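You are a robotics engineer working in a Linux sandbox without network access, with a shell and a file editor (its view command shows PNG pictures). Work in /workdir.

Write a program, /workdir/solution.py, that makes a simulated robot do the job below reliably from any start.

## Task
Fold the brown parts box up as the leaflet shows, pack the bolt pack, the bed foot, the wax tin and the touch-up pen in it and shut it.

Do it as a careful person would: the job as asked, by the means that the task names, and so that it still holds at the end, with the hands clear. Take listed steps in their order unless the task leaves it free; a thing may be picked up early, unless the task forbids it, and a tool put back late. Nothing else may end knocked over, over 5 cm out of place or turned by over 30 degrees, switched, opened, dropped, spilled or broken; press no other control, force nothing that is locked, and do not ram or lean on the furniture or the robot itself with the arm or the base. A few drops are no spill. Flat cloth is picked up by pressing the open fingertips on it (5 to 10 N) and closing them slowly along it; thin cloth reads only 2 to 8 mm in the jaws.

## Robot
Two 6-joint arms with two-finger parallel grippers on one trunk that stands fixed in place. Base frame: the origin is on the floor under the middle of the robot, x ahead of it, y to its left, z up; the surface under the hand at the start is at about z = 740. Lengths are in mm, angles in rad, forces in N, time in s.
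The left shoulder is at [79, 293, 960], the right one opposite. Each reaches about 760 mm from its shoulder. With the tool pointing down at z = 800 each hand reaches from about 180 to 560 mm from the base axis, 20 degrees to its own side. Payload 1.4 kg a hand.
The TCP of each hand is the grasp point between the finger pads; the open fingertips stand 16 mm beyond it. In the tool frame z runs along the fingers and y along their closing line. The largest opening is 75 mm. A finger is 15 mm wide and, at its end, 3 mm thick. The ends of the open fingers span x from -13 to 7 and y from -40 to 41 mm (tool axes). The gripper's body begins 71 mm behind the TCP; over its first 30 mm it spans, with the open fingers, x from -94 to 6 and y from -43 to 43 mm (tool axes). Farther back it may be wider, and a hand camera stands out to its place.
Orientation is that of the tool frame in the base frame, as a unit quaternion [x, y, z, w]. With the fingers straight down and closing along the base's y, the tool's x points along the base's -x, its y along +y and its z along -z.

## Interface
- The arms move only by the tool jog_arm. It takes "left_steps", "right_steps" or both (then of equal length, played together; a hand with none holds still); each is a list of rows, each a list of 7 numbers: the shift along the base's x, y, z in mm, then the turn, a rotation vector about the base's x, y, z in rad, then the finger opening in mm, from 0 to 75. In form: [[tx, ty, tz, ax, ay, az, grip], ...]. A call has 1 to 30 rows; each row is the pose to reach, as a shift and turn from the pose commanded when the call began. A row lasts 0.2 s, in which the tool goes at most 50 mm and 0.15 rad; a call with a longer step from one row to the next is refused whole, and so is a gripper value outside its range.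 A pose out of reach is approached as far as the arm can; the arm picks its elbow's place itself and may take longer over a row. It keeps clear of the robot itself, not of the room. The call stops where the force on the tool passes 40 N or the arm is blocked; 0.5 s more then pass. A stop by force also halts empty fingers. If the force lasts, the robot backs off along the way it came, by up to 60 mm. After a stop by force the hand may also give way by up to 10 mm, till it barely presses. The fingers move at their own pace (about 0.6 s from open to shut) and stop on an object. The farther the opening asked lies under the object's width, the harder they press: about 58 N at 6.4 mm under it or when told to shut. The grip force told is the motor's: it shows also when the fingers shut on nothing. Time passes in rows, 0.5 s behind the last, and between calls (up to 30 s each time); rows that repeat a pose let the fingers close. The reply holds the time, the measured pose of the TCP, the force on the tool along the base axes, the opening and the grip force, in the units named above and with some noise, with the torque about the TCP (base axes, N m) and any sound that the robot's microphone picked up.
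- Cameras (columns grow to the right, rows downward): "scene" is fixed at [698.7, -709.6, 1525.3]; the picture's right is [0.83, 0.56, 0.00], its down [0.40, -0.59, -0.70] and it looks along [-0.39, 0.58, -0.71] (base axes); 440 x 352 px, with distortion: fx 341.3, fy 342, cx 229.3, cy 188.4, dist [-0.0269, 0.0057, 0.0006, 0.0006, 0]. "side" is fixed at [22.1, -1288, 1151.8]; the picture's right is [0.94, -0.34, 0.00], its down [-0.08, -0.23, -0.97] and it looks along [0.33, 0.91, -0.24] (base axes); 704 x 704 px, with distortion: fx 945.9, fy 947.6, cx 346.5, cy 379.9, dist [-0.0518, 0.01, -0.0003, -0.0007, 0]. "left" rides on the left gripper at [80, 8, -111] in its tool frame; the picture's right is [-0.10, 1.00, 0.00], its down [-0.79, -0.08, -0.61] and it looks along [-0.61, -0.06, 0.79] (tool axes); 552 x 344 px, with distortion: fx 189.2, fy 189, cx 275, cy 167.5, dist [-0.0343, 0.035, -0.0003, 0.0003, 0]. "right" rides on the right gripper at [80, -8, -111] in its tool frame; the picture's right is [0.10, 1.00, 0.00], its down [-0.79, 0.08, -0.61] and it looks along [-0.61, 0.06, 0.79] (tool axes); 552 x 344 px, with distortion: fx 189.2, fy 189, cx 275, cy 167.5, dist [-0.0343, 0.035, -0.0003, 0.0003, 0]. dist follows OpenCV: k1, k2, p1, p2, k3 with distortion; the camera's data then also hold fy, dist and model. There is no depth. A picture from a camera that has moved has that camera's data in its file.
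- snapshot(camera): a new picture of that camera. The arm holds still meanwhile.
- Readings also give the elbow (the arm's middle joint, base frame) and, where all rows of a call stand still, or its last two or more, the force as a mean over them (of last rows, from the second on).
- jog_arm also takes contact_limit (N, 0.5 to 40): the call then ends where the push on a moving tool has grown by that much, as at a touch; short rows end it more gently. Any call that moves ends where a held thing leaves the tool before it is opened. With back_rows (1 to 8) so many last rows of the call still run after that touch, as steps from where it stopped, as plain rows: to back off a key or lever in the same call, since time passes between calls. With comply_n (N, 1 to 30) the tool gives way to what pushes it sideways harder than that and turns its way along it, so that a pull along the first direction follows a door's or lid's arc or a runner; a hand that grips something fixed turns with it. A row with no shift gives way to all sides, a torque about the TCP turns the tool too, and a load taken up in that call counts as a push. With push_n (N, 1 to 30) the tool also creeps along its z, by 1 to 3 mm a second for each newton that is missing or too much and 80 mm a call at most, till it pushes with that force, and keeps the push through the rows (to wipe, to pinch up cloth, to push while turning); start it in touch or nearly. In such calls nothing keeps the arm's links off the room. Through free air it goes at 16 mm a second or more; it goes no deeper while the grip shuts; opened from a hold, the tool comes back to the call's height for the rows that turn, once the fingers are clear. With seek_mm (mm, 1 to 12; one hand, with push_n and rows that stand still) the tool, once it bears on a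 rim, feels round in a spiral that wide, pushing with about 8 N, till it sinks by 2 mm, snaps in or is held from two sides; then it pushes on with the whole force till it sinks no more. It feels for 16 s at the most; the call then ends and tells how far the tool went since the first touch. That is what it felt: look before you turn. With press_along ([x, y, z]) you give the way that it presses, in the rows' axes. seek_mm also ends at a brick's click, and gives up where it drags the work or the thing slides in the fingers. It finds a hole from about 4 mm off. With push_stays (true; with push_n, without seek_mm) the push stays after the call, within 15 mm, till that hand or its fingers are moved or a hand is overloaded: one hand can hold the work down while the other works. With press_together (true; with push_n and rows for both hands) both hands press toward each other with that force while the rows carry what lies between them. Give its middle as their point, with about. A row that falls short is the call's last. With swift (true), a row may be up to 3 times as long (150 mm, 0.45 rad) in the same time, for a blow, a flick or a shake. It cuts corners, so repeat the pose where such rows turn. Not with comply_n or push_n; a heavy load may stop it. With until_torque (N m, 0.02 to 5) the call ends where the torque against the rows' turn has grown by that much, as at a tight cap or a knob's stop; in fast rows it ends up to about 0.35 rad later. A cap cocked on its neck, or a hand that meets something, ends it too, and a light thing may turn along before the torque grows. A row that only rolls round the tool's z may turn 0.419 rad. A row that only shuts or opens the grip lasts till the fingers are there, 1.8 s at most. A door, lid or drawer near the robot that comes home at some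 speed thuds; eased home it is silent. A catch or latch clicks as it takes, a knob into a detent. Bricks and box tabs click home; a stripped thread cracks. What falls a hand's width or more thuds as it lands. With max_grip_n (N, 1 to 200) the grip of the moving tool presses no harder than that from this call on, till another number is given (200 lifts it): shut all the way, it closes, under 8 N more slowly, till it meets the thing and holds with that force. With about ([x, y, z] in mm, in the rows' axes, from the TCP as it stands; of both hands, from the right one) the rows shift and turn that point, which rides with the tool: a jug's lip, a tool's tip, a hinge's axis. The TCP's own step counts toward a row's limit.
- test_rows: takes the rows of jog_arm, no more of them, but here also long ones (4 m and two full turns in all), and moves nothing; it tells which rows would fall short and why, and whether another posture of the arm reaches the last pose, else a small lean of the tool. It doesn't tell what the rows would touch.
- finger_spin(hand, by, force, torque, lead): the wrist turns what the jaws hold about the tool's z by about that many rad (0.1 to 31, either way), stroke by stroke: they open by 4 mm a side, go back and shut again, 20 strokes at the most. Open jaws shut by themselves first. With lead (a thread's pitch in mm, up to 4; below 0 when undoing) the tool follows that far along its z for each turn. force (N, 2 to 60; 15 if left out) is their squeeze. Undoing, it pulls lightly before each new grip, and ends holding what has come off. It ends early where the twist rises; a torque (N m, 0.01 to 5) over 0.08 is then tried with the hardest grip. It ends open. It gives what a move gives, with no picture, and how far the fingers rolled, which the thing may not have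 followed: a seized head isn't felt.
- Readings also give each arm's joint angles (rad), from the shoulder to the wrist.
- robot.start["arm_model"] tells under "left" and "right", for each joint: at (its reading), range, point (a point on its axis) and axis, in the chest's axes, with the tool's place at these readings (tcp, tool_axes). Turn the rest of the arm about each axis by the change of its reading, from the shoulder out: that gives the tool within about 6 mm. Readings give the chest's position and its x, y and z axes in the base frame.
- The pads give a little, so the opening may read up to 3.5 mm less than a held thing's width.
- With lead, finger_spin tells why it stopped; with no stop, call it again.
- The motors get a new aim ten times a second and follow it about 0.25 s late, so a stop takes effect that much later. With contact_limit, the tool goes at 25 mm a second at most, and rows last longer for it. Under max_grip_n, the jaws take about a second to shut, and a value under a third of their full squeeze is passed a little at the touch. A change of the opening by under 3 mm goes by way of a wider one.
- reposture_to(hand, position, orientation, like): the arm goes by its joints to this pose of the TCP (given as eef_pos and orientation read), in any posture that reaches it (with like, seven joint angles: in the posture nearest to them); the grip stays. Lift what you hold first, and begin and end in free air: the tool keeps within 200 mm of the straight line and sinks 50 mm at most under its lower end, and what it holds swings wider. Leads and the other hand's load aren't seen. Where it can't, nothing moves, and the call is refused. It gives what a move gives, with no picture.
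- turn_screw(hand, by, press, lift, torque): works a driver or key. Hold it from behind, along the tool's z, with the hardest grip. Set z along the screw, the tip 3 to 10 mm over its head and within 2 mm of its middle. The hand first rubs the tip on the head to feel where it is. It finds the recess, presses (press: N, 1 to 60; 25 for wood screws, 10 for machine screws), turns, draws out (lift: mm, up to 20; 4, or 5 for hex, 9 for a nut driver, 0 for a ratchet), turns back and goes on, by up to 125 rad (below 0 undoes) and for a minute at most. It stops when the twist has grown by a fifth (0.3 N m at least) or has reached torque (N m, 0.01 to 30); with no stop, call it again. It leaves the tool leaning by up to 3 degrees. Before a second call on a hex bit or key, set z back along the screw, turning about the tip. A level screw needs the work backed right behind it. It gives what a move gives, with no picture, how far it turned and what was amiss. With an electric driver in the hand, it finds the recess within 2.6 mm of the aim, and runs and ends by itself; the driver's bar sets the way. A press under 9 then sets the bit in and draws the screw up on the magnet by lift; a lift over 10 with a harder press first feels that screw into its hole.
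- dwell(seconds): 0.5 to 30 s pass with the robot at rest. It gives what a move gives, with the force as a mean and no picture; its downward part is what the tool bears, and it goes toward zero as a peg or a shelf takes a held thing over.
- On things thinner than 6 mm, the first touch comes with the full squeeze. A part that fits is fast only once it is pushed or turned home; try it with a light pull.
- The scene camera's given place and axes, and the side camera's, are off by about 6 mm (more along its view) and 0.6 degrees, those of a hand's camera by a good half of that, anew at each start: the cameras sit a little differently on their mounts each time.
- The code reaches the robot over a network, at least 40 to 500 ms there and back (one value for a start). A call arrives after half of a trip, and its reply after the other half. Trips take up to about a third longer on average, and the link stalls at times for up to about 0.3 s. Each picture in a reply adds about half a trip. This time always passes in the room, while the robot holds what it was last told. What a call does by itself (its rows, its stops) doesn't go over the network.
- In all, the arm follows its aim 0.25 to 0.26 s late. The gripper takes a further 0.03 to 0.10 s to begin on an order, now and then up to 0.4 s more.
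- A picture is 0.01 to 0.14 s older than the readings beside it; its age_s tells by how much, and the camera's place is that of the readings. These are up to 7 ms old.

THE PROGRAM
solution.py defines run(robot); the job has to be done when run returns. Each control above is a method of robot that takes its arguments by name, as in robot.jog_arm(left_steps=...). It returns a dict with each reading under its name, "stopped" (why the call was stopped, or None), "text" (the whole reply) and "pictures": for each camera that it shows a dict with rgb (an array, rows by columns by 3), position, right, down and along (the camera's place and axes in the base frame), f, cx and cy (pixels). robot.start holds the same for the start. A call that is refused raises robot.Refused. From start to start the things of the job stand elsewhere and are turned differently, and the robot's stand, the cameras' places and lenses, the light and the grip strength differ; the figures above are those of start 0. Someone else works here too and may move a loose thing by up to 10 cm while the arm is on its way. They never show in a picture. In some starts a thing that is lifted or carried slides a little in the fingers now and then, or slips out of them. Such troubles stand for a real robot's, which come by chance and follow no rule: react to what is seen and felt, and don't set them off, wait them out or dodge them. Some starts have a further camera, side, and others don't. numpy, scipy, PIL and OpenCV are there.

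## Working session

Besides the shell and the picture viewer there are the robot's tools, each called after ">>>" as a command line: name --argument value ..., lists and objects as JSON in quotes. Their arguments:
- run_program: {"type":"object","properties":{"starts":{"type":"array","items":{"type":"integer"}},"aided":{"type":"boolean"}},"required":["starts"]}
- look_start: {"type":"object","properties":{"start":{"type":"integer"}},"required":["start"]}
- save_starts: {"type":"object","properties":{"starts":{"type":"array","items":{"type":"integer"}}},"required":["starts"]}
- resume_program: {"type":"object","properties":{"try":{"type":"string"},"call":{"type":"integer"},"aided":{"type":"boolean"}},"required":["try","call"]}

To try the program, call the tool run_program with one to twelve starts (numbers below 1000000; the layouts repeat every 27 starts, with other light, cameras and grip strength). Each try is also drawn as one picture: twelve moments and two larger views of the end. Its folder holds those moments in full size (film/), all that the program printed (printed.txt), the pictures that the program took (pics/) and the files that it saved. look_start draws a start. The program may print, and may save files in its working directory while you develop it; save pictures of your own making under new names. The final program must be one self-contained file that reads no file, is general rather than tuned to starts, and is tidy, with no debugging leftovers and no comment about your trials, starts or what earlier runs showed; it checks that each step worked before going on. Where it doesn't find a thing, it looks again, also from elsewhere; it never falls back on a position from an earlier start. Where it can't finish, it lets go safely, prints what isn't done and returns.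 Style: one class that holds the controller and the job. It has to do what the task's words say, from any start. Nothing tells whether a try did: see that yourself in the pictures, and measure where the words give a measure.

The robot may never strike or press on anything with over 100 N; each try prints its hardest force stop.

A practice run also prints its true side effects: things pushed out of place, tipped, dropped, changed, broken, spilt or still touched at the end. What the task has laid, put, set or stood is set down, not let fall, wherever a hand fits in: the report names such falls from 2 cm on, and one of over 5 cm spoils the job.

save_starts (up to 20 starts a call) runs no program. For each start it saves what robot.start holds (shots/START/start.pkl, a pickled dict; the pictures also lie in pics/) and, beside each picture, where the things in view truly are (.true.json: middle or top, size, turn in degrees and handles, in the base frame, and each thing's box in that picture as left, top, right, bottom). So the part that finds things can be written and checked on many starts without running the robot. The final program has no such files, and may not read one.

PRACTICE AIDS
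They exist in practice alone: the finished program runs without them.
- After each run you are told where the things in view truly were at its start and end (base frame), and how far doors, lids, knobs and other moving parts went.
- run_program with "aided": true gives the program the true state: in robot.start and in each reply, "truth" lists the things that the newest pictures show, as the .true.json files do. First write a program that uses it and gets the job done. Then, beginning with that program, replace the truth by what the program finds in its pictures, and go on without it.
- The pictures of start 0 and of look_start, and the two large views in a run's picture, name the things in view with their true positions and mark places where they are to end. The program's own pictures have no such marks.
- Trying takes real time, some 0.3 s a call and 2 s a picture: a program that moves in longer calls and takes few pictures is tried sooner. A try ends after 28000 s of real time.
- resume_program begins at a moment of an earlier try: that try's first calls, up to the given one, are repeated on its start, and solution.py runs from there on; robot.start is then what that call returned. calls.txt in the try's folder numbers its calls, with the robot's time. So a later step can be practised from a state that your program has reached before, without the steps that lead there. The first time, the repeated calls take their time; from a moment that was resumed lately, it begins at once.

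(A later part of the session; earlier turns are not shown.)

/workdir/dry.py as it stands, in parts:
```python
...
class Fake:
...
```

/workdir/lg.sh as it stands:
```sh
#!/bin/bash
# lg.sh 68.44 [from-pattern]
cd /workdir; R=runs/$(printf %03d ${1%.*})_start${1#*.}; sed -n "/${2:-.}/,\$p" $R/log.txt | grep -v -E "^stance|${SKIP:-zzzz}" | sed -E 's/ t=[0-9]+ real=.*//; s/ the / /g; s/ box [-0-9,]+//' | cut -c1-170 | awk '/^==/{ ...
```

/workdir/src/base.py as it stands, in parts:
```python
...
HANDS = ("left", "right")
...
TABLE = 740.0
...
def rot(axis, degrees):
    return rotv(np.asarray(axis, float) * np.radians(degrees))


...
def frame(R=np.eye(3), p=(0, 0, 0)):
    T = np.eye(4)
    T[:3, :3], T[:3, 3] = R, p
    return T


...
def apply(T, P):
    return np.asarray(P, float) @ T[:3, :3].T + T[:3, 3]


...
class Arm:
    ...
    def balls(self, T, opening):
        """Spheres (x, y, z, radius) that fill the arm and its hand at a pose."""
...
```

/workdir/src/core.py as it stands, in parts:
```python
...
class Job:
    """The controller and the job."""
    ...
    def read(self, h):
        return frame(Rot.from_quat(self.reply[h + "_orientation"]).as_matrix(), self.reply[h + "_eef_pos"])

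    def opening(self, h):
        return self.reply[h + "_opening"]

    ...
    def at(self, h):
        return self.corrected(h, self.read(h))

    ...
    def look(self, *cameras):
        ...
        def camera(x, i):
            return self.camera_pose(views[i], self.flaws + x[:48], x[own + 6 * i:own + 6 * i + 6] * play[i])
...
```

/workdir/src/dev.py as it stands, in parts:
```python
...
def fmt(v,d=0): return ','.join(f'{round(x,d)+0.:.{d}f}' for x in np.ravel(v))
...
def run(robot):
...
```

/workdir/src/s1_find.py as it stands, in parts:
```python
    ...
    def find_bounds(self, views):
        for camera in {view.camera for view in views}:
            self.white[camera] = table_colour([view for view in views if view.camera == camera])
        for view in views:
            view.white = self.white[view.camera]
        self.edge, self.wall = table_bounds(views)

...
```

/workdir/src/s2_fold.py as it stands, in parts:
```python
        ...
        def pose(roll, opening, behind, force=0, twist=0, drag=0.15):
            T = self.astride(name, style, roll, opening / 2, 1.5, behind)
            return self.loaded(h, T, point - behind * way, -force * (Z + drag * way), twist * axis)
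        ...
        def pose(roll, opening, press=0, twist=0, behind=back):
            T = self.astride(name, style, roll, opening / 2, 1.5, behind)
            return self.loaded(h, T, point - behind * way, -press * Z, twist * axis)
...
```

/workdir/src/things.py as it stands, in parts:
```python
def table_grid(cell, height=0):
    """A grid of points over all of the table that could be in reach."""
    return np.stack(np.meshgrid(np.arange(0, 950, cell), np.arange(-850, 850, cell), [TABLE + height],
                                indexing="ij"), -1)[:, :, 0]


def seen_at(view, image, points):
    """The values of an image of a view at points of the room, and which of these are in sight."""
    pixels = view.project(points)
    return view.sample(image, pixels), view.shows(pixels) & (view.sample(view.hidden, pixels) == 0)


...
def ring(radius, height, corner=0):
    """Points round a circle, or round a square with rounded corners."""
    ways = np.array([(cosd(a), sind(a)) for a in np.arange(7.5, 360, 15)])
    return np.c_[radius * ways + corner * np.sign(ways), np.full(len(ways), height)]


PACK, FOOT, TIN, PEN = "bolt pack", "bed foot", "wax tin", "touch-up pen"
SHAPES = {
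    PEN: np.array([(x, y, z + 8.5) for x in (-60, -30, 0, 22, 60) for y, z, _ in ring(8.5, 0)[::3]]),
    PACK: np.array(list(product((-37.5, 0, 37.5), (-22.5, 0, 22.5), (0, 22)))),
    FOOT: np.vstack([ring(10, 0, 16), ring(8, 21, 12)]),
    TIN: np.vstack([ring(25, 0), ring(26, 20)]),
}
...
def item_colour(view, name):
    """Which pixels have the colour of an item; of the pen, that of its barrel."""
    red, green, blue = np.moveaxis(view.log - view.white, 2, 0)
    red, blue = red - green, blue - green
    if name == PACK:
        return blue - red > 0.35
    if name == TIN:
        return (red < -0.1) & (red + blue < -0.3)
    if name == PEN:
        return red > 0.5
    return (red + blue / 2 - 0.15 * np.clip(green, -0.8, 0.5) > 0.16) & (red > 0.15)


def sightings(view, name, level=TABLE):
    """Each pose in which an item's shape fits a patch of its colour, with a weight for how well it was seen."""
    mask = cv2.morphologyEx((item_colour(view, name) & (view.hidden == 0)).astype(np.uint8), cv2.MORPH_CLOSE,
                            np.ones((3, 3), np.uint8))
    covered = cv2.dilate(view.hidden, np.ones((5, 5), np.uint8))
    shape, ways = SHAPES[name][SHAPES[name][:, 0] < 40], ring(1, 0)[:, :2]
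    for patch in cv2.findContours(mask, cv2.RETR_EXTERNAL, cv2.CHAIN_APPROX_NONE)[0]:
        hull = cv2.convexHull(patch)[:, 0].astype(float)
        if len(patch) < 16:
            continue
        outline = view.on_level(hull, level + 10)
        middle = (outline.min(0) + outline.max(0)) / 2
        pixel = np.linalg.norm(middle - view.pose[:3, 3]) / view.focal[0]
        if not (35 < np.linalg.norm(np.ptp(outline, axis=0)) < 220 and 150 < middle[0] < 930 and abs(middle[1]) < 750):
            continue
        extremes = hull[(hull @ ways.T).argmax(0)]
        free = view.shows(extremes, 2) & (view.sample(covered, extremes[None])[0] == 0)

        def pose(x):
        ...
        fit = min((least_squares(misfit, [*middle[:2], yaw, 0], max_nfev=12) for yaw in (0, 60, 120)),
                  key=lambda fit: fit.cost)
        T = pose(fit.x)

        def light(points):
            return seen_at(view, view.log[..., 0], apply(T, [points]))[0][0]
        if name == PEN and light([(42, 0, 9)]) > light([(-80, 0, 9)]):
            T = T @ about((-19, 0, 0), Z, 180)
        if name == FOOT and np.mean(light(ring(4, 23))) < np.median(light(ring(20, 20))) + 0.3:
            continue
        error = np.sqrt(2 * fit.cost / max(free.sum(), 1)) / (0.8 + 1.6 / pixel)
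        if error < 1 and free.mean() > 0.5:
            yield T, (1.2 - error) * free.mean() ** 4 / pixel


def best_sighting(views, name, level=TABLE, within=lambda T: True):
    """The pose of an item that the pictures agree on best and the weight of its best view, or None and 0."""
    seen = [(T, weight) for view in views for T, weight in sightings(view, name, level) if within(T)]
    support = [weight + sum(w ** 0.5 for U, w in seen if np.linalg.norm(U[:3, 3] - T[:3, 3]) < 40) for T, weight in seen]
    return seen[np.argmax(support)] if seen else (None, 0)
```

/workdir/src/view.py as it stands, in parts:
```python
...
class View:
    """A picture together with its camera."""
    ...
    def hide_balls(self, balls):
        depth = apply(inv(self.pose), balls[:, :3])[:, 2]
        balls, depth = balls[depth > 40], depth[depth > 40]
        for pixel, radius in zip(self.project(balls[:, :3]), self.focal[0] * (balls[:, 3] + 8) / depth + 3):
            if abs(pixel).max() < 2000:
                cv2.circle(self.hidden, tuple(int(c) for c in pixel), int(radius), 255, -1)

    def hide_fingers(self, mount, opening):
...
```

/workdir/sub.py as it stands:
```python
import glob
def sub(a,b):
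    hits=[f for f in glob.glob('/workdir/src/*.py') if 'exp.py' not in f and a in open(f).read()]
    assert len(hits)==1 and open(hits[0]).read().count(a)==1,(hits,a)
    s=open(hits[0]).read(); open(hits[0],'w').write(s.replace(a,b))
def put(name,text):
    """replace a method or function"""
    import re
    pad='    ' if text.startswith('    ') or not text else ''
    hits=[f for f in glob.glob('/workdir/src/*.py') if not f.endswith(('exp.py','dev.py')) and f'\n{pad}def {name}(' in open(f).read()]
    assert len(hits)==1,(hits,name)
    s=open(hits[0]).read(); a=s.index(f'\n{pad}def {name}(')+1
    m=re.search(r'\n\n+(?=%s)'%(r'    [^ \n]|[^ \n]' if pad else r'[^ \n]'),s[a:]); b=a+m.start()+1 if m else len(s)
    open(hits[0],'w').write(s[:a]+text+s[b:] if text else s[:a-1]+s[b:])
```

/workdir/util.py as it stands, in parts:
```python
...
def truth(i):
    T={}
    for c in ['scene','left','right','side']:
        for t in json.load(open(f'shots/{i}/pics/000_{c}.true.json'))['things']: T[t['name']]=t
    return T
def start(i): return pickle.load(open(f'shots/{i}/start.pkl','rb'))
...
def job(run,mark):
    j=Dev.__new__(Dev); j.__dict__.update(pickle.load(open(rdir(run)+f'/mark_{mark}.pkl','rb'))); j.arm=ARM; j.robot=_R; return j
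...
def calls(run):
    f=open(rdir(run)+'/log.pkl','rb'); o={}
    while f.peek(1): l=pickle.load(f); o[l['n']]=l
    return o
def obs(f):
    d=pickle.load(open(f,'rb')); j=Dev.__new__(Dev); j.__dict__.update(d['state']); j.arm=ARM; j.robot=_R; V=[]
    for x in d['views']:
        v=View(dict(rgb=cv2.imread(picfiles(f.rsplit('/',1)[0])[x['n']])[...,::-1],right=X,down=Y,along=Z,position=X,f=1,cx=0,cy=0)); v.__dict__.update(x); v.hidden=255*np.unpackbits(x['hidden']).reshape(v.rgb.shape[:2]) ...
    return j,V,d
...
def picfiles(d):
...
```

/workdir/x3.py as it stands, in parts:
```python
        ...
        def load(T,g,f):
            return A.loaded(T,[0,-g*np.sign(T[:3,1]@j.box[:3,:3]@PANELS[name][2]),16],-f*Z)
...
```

View /workdir/v/a.png

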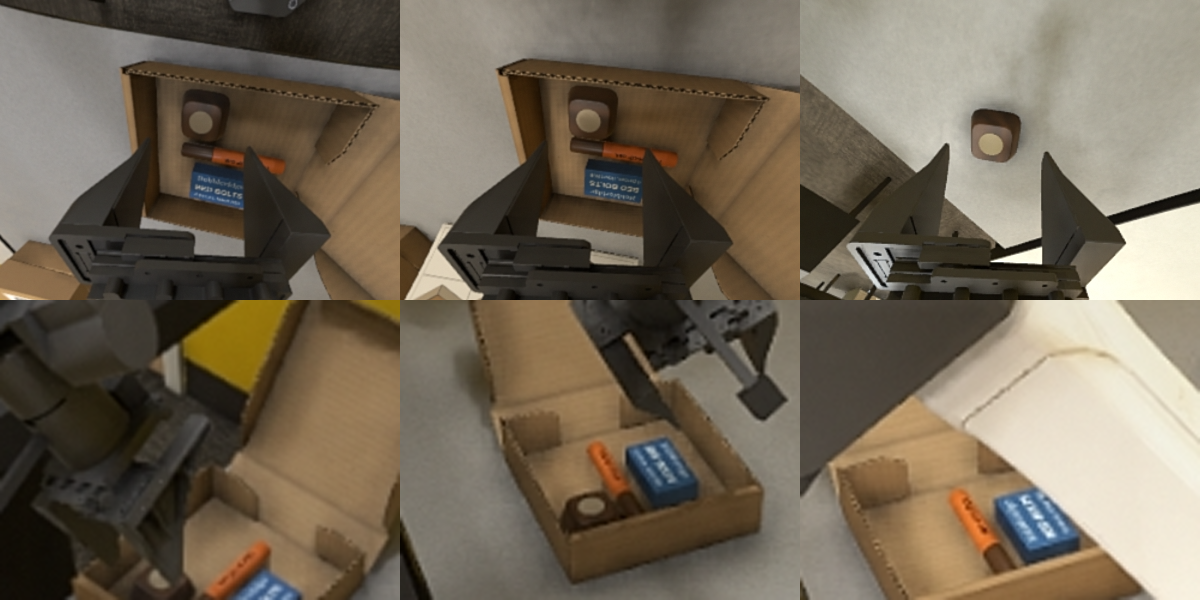

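```bash
cd /workdir && python3 - <<'E'
from sub import *
sub('''    if name == PEN:
        return red > 0.5
    return (red + blue / 2 - 0.15 * np.clip(green, -0.8, 0.5) > 0.16) & (red > 0.15)
''','''    return red > 0.5


def foot_sightings(view, level):
    """Each pose at which a light felt pad shows on a dark brown block, with a weight for how well it was seen."""
    grid, light = table_grid(2.5, level + 22 - TABLE)[60:, 40:-40], view.traits[..., 1]
    plan, seen = seen_at(view, light, grid)
    radius = 2.5 * np.hypot(*np.mgrid[-7:8, -7:8])
    contrast = cv2.erode(plan * seen, np.uint8(radius < 5.5)) - cv2.dilate(plan, np.uint8(abs(radius - 16.5) < 1.2))
    for spot in grid[(contrast > 0.2) & (contrast == cv2.dilate(contrast, np.ones((15, 15), np.uint8)))]:
        def mean(image, T, points):
            return np.mean(seen_at(view, image, apply(T, [points]))[0][0], 0)
        T = max((frame(p=spot + (x, y, -22)) for x, y in product(range(-3, 4), repeat=2)),
                key=lambda T: mean(light, T, ring(9, 22)) - mean(light, T, ring(14, 21)))
        T = max((T @ frame(rot(Z, turn)) for turn in range(0, 90, 3)),
                key=lambda T: sum(mean(light, T, ring(r + 2.5, z, c)) - mean(light, T, ring(r - 2.5, z, c))
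                                  for r, z, c in ((10, 0, 16), (8, 21, 12))))
        top = mean(view.log, T, ring(16.5, 21)) - view.white
        beside = mean(view.log, T, ring(45, 0)) - view.white
        if top[0] - top[1] > 0.1 and top[0] - top[2] > 0.15 and beside[1] - top[1] > 0.2:
            yield T, view.focal[0] / np.linalg.norm(spot - view.pose[:3, 3]) * seen_at(view, light, apply(T, [SHAPES[FOOT]]))[1].mean() ** 4
''')
sub('''        if name == FOOT and np.mean(light(ring(4, 23))) < np.median(light(ring(20, 20))) + 0.3:
            continue
''','')
sub('''def best_sighting(views, name, level=TABLE, within=lambda T: True):''','def best_sighting(views, name, level=TABLE):')
sub('''    seen = [(T, weight) for view in views for T, weight in sightings(view, name, level) if within(T)]''',
'''    seen = [sighting for view in views
            for sighting in (foot_sightings(view, level) if name == FOOT else sightings(view, name, level))]''')
E
cat > t23.py <<'E'
from util import *
import glob,re
from collections import defaultdict
S=defaultdict(list)
def test(tag,V,t,level):
    for v in V:
        F=list(foot_sightings(v,level)); c=np.array(t['centre']); vis=seen_at(v,v.log[...,0],np.array([[c+(0,0,11)]]))[1][0,0]
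        good=[(T,w) for T,w in F if np.linalg.norm(T[:2,3]-c[:2])<40]
        for T,w in F:
            if np.linalg.norm(T[:2,3]-c[:2])>=40: print('false',tag,v.camera,fmt(T[:2,3]),fmt(c[:2]),round(w,2))
        if vis: S[v.camera+str(level)].append(abs((np.degrees(np.arctan2(good[0][0][1,0],good[0][0][0,0]))-t['yaw']+45)%90-45) if good else np.nan)
from dry import Fake
for i in range(27):
    s=start(i); j=Job(Fake(s)); V=[]
    for c in s['pictures']:
        v=View(s['pictures'][c]); v.camera=c
        for h in HANDS: v.hide_fingers(j.mount[h],75) if h==c else v.hide_balls(j.arm[h].balls(j.at(h),75))
        V.append(v)
    j.find_bounds(V); test(i,V,truth(i)[FOOT],740)
for s,c,yaw in ((57,(357,-61),1),(71,(352,-50),0),(76,(345,-57),1)):
    for f in sorted(glob.glob(f'runs/070_start{s}/obs_*'))[-1:]:
        j,V,d=obs(f); test(s,V,dict(centre=[*c,754],yaw=yaw),743)
for k,v in S.items(): v=np.array(v); print(k,len(v),np.isfinite(v).sum(),np.sort(v[np.isfinite(v)]).round())
E
python3 t23.py
```

```text
false 10 left 818,-517 763,-470 0.04
false 13 left 375,-502 401,-446 0.28
false 18 left 502,-434 546,-393 0.27
scene740 26 26 [0. 0. 0. 0. 0. 0. 1. 1. 1. 1. 1. 1. 2. 2. 2. 2. 2. 3. 3. 3. 4. 4. 4. 5. 5. 8.]
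right740 21 21 [ 0.  1.  1.  1.  1.  1.  1.  1.  1.  2.  2.  3.  3.  3.  3.  3.  4.  5.  5.  5. 10.]
side740 25 24 [ 0.  0.  0.  1.  1.  1.  1.  1.  2.  2.  2.  2.  2.  3.  3.  3.  3.  3.  4.  5.  5.  5.  6. 11.]
left740 12 6 [ 1.  1.  1.  3.  3. 17.]
scene743 1 0 []
side743 3 0 []
left743 3 0 []
right743 3 1 [35.]
```

```bash
cd /workdir && grep -n "def job" -A5 util.py | cut -c1-220; grep -n "def calls" -A7 util.py | cut -c1-200; cat >> util.py <<'E'
def view_at(run,n):
    """job (state of the last mark before n) and view of snapshot n"""
    d='runs/%03d_start%d'%tuple(map(int,run.split('.'))); C=calls(run); m=max(k for k in (int(f.split('_')[-1][:-4]) for f in glob.glob(d+'/mark_*')) if k<n)
    j=job(run,m); j.trim={}; j.reply=[C[k]['r'] for k in range(n-40,n) if k in C and C[k]['name']!='snapshot'][-1]; p=picfiles(d)[n]; cam=C[n]['kw']['camera']
    pic=json.load(open(p[:-4]+'.json')); pic['rgb']=cv2.imread(p)[...,::-1]
    class R:
        truth={}; pr=print
        def snapshot(camera): return dict(pictures={cam:pic})
    R.n=n; j.robot=R
    return j,j.look(cam)[0]
E
cat > t24.py <<'E'
from util import *
import re
for s in (54,57,71,76):
    d=f'runs/070_start{s}'; L=open(d+'/log.txt').read()
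    m=int(re.search(r'packing the bed foot #0 M(\d+)',L)[1]); P=picfiles(d); o=[]
    for n in [n for n in P if m<n<m+(80 if s==76 else 32) and ('right' in P[n] or 'scene' in P[n])]:
        j,v=view_at(f'70.{s}',n); o.append(f'{n}{v.camera[0]}'+' '.join(fmt(T[:2,3])+'/%.0f'%np.degrees(np.arctan2(T[1,0],T[0,0])) for T,w in foot_sightings(v,740)))
    print(s,*o)
E
python3 t24.py
```

```text
56:def job(run,mark):
57-    j=Dev.__new__(Dev); j.__dict__.update(pickle.load(open(rdir(run)+f'/mark_{mark}.pkl','rb'))); j.arm=ARM; j.robot=_R; return j
58-def rdir(run): return glob.glob(f'/workdir/runs/{run:03d}_*')[0] if isinstance(run,int) else '/workdir/runs/%03d_start%s'%tuple(map(int,run.split('.')))
59-def calls(run):
60-    f=open(rdir(run)+'/log.pkl','rb'); o={}
61-    while f.peek(1): l=pickle.load(f); o[l['n']]=l
59:def calls(run):
60-    f=open(rdir(run)+'/log.pkl','rb'); o={}
61-    while f.peek(1): l=pickle.load(f); o[l['n']]=l
62-    return o
63-def obs(f):
64-    d=pickle.load(open(f,'rb')); j=Dev.__new__(Dev); j.__dict__.update(d['state']); j.arm=ARM; j.robot=_R; V=[]
65-    for x in d['views']:
66-        v=View(dict(rgb=cv2.imread(picfiles(f.rsplit('/',1)[0])[x['n']])[...,::-1],right=X,down=Y,along=Z,position=X,f=1,cx=0,cy=0)); v.__dict__.update(x); v.hidden=255*np.unpackbits(x['hidden']).r
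54 918s420,-474/72 921r 922s420,-474/72 925r 928r 948s350,-39/84
57 793s 796r 797s 800r 802r510,-460/48 819s348,-60/84 822r354,-64/30
71 823s482,-458/0 826r 827s481,-458/0 830r 833r480,-462/0 852s354,-44/45
76 801s368,-456/51 804r 805s368,-456/51 808r 811r360,-460/45 812s 815r360,-460/45 816s 819r360,-460/45 821r 822s368,-456/51 825r360,-459/48 826s 829r360,-458/45 830s 833r360,-459/48 835r360,-458/45 836s 839r360,-458/45 840s 843r360,-458/45 845r 846s368,-456/51 849r360,-460/45 850s 853r 854s 857r360,-460/48 859r 860s368,-455/48 863r362,-461/45 879s348,-55/33
```

```bash
cd /workdir && cat > t25.py <<'E'
from util import *
for s,m,c in ((54,945,(350,-39)),(71,850,(352,-50)),(76,877,(345,-57)),(76,852,(360,-460))):
    P=picfiles(f'runs/070_start{s}'); n=[n for n in P if n>m and 'right' in P[n]][0]; j,view=view_at(f'70.{s}',n)
    grid, light = table_grid(2.5, 22)[60:, 40:-40], view.traits[..., 1]
    plan, seen = seen_at(view, light, grid)
    radius = 2.5 * np.hypot(*np.mgrid[-7:8, -7:8])
    con = cv2.erode(plan, np.uint8(radius < 5.5)) - cv2.dilate(plan, np.uint8(abs(radius - 16.5) < 1.2))
    con[np.linalg.norm(grid[...,:2]-c,axis=2)>20]=-9; k=np.unravel_index(con.argmax(),con.shape); T=frame(p=grid[k]-22*Z)
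    f=lambda r,z: np.mean(seen_at(view,view.log,apply(T,[ring(r,z)]))[0][0],0)-view.white
    print(s,n,con[k],seen[k],j.opening('right'),fmt(f(16.5,21),2),fmt(f(45,0),2),[fmt(f(r,22)[1],1) for r in range(4,28,2)])
E
python3 t25.py
```

```text
54 951 0.10657644 True 74.8 -0.72,-0.87,-0.99 -0.66,-0.81,-1.04 ['-0.2', '-0.3', '-0.4', '-0.5', '-0.6', '-0.6', '-0.8', '-1.0', '-1.1', '-1.1', '-1.2', '-1.2']
71 855 0.14572144 True 74.4 -0.66,-0.83,-0.99 -0.72,-0.93,-1.21 ['-0.3', '-0.3', '-0.4', '-0.5', '-0.6', '-0.7', '-0.8', '-1.0', '-1.1', '-1.1', '-1.2', '-1.2']
76 882 0.39157104 True 75.3 -0.63,-0.87,-1.09 -0.46,-0.67,-0.95 ['-0.1', '-0.1', '-0.1', '-0.2', '-0.4', '-0.7', '-0.9', '-0.9', '-1.0', '-1.1', '-1.1', '-1.1']
76 853 0.19988489 True 74.9 -0.42,-0.57,-0.67 0.00,0.00,0.00 ['-0.1', '-0.1', '-0.1', '-0.2', '-0.4', '-0.5', '-0.6', '-0.6', '-0.7', '-0.7', '-0.5', '-0.5']
```

```bash
cd /workdir && python3 - <<'E'
from sub import *
put('foot_sightings','''def foot_sightings(view, level):
    """Each pose at which a light felt pad shows on a dark brown block, with a weight for how well it was seen."""
    def mean(T, points, image=view.traits[..., 1]):
        return np.mean(seen_at(view, image, apply(T, [points]))[0][0], 0)

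    def outline(T):
        return sum(mean(T, ring(r + 2.5, z, c)) - mean(T, ring(r - 2.5, z, c)) for r, z, c in ((10, 0, 16), (8, 21, 12)))
    grid = table_grid(2.5, level + 22 - TABLE)[60:, 40:-40]
    plan, seen = seen_at(view, view.traits[..., 1], grid)
    radius = 2.5 * np.hypot(*np.mgrid[-8:9, -8:9])
    contrast = (cv2.erode(plan * seen, np.uint8(radius < 6))
                - cv2.dilate(cv2.erode(plan, np.uint8(radius < 3)), np.uint8(abs(radius - 18) < 1.2)))
    for spot in grid[(contrast > 0.25) & (contrast == cv2.dilate(contrast, np.ones((15, 15), np.uint8)))]:
        T = max((frame(p=spot + (x, y, -22)) for x, y in product(range(-4, 5), repeat=2)),
                key=lambda T: mean(T, ring(10, 22)) - mean(T, ring(16, 21)))
        T = max((T @ frame(rot(Z, turn)) for turn in range(0, 90, 3)), key=outline)
        red, green, blue = mean(T, ring(19, 21), view.log) - view.white
        if red - green > 0.1 and green < -0.4 and outline(T) > 0.05:
            in_sight = seen_at(view, view.hidden, apply(T, [SHAPES[FOOT]]))[1].mean()
            yield T, in_sight ** 4 * view.focal[0] / np.linalg.norm(spot - view.pose[:3, 3])
''')
E
python3 t25.py >/dev/null; python3 t24.py | sed -E 's/[0-9]+[rs] //g' & python3 t23.py; wait
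```

```text
54 918s420,-474/72 922s420,-474/72 928r412,-476/75 948s350,-38/84
57 802r512,-460/45 819s348,-60/84 822r352,-64/27
71 823s481,-458/0 482,-458/0 827s481,-458/0 833r480,-462/0 852s354,-44/45
76 801s368,-456/51 805s368,-456/51 811r360,-459/45 815r360,-459/45 819r360,-459/45 822s368,-456/51 825r360,-458/45 361,-458/45 829r360,-458/45 361,-458/45 833r361,-458/48 835r360,-458/45 839r360,-458/45 843r360,-458/45 846s368,-456/51 849r360,-459/45 853r360,-459/48 857r360,-459/48 860s368,-456/51 863r362,-460/45 879s348,-54/36
false 9 scene 160,-20 442,-299 0.32
false 11 side 146,752 450,-399 0.47
false 13 left 376,-502 401,-446 0.16
false 18 left 502,-434 546,-393 0.27
scene740 26 24 [0. 0. 0. 0. 0. 0. 0. 1. 1. 1. 1. 1. 1. 1. 1. 1. 2. 2. 2. 2. 3. 3. 4. 4.]
right740 21 21 [ 0.  0.  1.  1.  1.  1.  1.  1.  1.  1.  2.  2.  2.  3.  3.  3.  3.  4.  5.  5. 10.]
side740 25 23 [ 0.  0.  0.  0.  1.  1.  1.  1.  1.  1.  2.  2.  2.  2.  2.  2.  3.  3.  3.  4.  5.  6. 11.]
left740 12 6 [ 1.  1.  1.  3.  3. 14.]
scene743 1 1 [4.]
side743 3 1 [22.]
left743 3 1 [17.]
right743 3 2 [ 1. 38.]
```

```bash
cd /workdir && sed -i 's/else 32/else 38/; s/80 if/86 if/' t24.py; python3 t24.py | sed -E 's/[0-9]+[rs] //g' | rev | cut -c1-60 | rev; for s in 54 57 71 76; do grep "ro want" runs/070_start$s/log.txt | sed -E 's/.*want -?[0-9]+,([0-9]+) .* trim (-?[0-9]+) . tip [-0-9]+,[-0-9]+,([-0-9]+) .*dB [-0-9,]+(.*)/\1>\3 t\2\4/; s/ (be|s|w|fe)[+-]=[0-9]+//g; s/front=/F/; s/top=/T/; s/inner=/I/' | tr '\n' '|'; echo; done; SKIP='^zz' ./lg.sh 70.62 "M127" | head -3 | cut -c1-700;  ./lg.sh 70.76 "M146" | head -3 | cut -c1-700
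```

```text
74>73 t9 F71 I7 T56|76>74 t4 F76|66>71 t10 F82|59>62 t11 F78|55>52 t9 F74 I10 T76|51>48 t8 F77 I14 T81|47>44 t1 I16 T91|43>46 t-0 I34 T80|33>45 t-2 F79 I39 T78|25>44 t-4 F81 I50 T72|19>25 t-3 F89 I59 T97|17>25 t4 I89 T79|
74>73 t0 F66 I9 T54|76>72 t0 F73|66>68 t6 F78|59>57 t5 F74 T66|55>49 t1 I13 T80|51>42 t-1 I16 T91|47>45 t-9 F75 I20 T89|43>46 t-11 I34 T80|33>45 t-12 F77 I42 T75|25>42 t-12 F82 I59 T68|19>20 t-8 F89 I64 T96|17>21 t-3 F90 I104 T70|
74>69 t13 F70 I5 T57|76>71 t9 F78|66>69 t15 F83|59>61 t15 F79|55>52 t13 F75 I10 T75|51>47 t10 F78 I13 T85|47>45 t2 I16 T91|43>48 t0 I23 T87|33>48 t-1 F79 I27 T85|25>46 t-3 F81 I33 T82|19>30 t1 F89 I55 T98|17>29 t2 I74 T89|
74>74 t2 F71 I5 T44|76>76 t3 F78|66>74 t9 F81|59>56 t1 F73 I11 T69|55>50 t1 F77 I14 T76|51>43 t-9 I17 T91|47>47 t-19 I22 T88|43>45 t-18 F82 I37 T81|33>20 t-5 F88 I46 T98|25>17 t-4 I56|19>17 t-3 I70 T92|17>19 t-2 F90 I105 T70|

== lifting front ear+ #1 M127 ; pry front ear+ ('right', 1, -15, 4) -3 42 ; con r 0.89 0,3,0 ; 147 obs 0.71 mv 0,-4,1 err 2,1,1,0 fe+=30(30) ; bend side+ ('left', -1, 15, -45) -50 62 tilt 45 ('right', 1, -15, 4) -20 ; con r 0.88 -1,4,1 ; 160 obs 0.65 mv -1,-3,-3,0,2,0 err 3,2,1,-1 ; con l 0.63 -3,4,-3 ; folding side+: fingers missed side+ ; 178 obs 0.77 mv 3,11,-2 err 3,4,0,0 s+=1(1) fe+=40(39)
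== folding side+ #1 M174 ; bend side+ ('left', -1, 15, -45) -50 62 tilt 45 ('right', 1, -15, 4) -20 ; con r 0.89 -1,1,0 ; 189 obs 0.66 mv -3,-1,-7,0,3,0 err 3,4,1,0 ; con l 0.62 -4,2,-4 ; folding side+: fingers missed side+ ; 207 obs 0.77 mv 0,4,1 err 3,3,-1,0 s+=1(1) fe+=40(39)

== lifting front ear+ #1 M146 ; pry front ear+ ('right', 1, -15, 4) -3 42 ; con r 0.88 1,3,-2 ; 166 obs 0.89 mv -1,0,0 err -2,2,0,0 fe+=36(35) ; bend side+ ('left', -1, 30, -45) -45 62 tilt 35 ('right', 1, -15, 4) -10 ; con r 0.91 1,3,-1 ; 181 obs 0.75 mv -3,-4,-8,-7,5,-3 err -1,5,1,0 fe+=81(73) ; con l 0.77 2,4,-2 ; folding side+: fingers missed side+ ; 196 obs 0.94 mv 0,8,1 err -2,4,-1,-1 s+=1(1) fe+=44(43)
== folding side+ #1 M192 ; bend side+ ('left', -1, 30, -45) -45 62 tilt 35 ('right', 1, -15, 4) -10 ; con r 0.91 0,2,-1 ; 210 obs 0.78 mv -3,-6,-5,-7,3,-4 err -2,6,0,0 fe+=79(72) ; con l 0.82 1,1,-1 ; 230 obs 0.92 mv -1,2,0 err -2,1,1,0 s+=91(90) fe+=-7(-7)bash: rev: command not found
bash: rev: command not found
```

```bash
cd /workdir && python3 t24.py | sed -E 's/[0-9]+[rs] //g' | awk '{print $1,$(NF-2),$(NF-1),$NF}'; python3 - <<'E'
from util import *
for s in (54,57,62,71,76):
    C=calls(f'70.{s}'); o=[]
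    for n,c in C.items():
        if c['name']=='jog_arm':
            for h in HANDS:
                g=[r[6] for r in c['kw'][h+'_steps']]
                if len(set(g))>=5 and g[-1]==0: o.append(f"{n}{h[0]}:{c['r'][h+'_opening']:.0f}>{C[n+1]['r'].get(h+'_opening',-1):.0f}")
    print(s,*o)
E
```

```text
54 948s350,-38/84 951r349,-42/3 954s350,-39/84
57 822r352,-64/27 825s348,-60/87 829s348,-60/87
71 852s354,-44/45 855r354,-50/87 858s354,-46/33
76 879s348,-54/36 882r346,-59/9 885s348,-54/36
54 204r:2>2 217l:14>5 299r:2>2 311l:9>2 504l:2>2 517r:3>3 655r:9>9 666l:3>3 685r:9>9 697l:3>3 740r:9>9 751l:3>3
57 172r:2>2 185l:14>6 238r:2>2 249l:5>3 399l:2>2 412r:4>3 556r:9>9 570l:3>3 592r:9>9 604l:3>3 646r:9>9 657l:2>2
62 155r:2>2 169l:15>35 184r:2>2 198l:18>38 218r:2>2 236l:14>6 303r:2>3 314l:7>3 460l:2>2 472r:3>3
71 190r:2>2 204l:14>6 308r:2>2 319l:12>6 456l:2>2 469r:3>3 614r:9>8 625l:3>3 646r:9>9 657l:3>3 677r:9>9 689l:3>3
76 176r:2>2 187l:19>39 205r:2>2 217l:15>8 272r:2>2 283l:11>4 427l:2>2 439r:3>3 579r:9>9 590l:3>3 608r:8>8 619l:3>3 638r:9>9 649l:3>3
```

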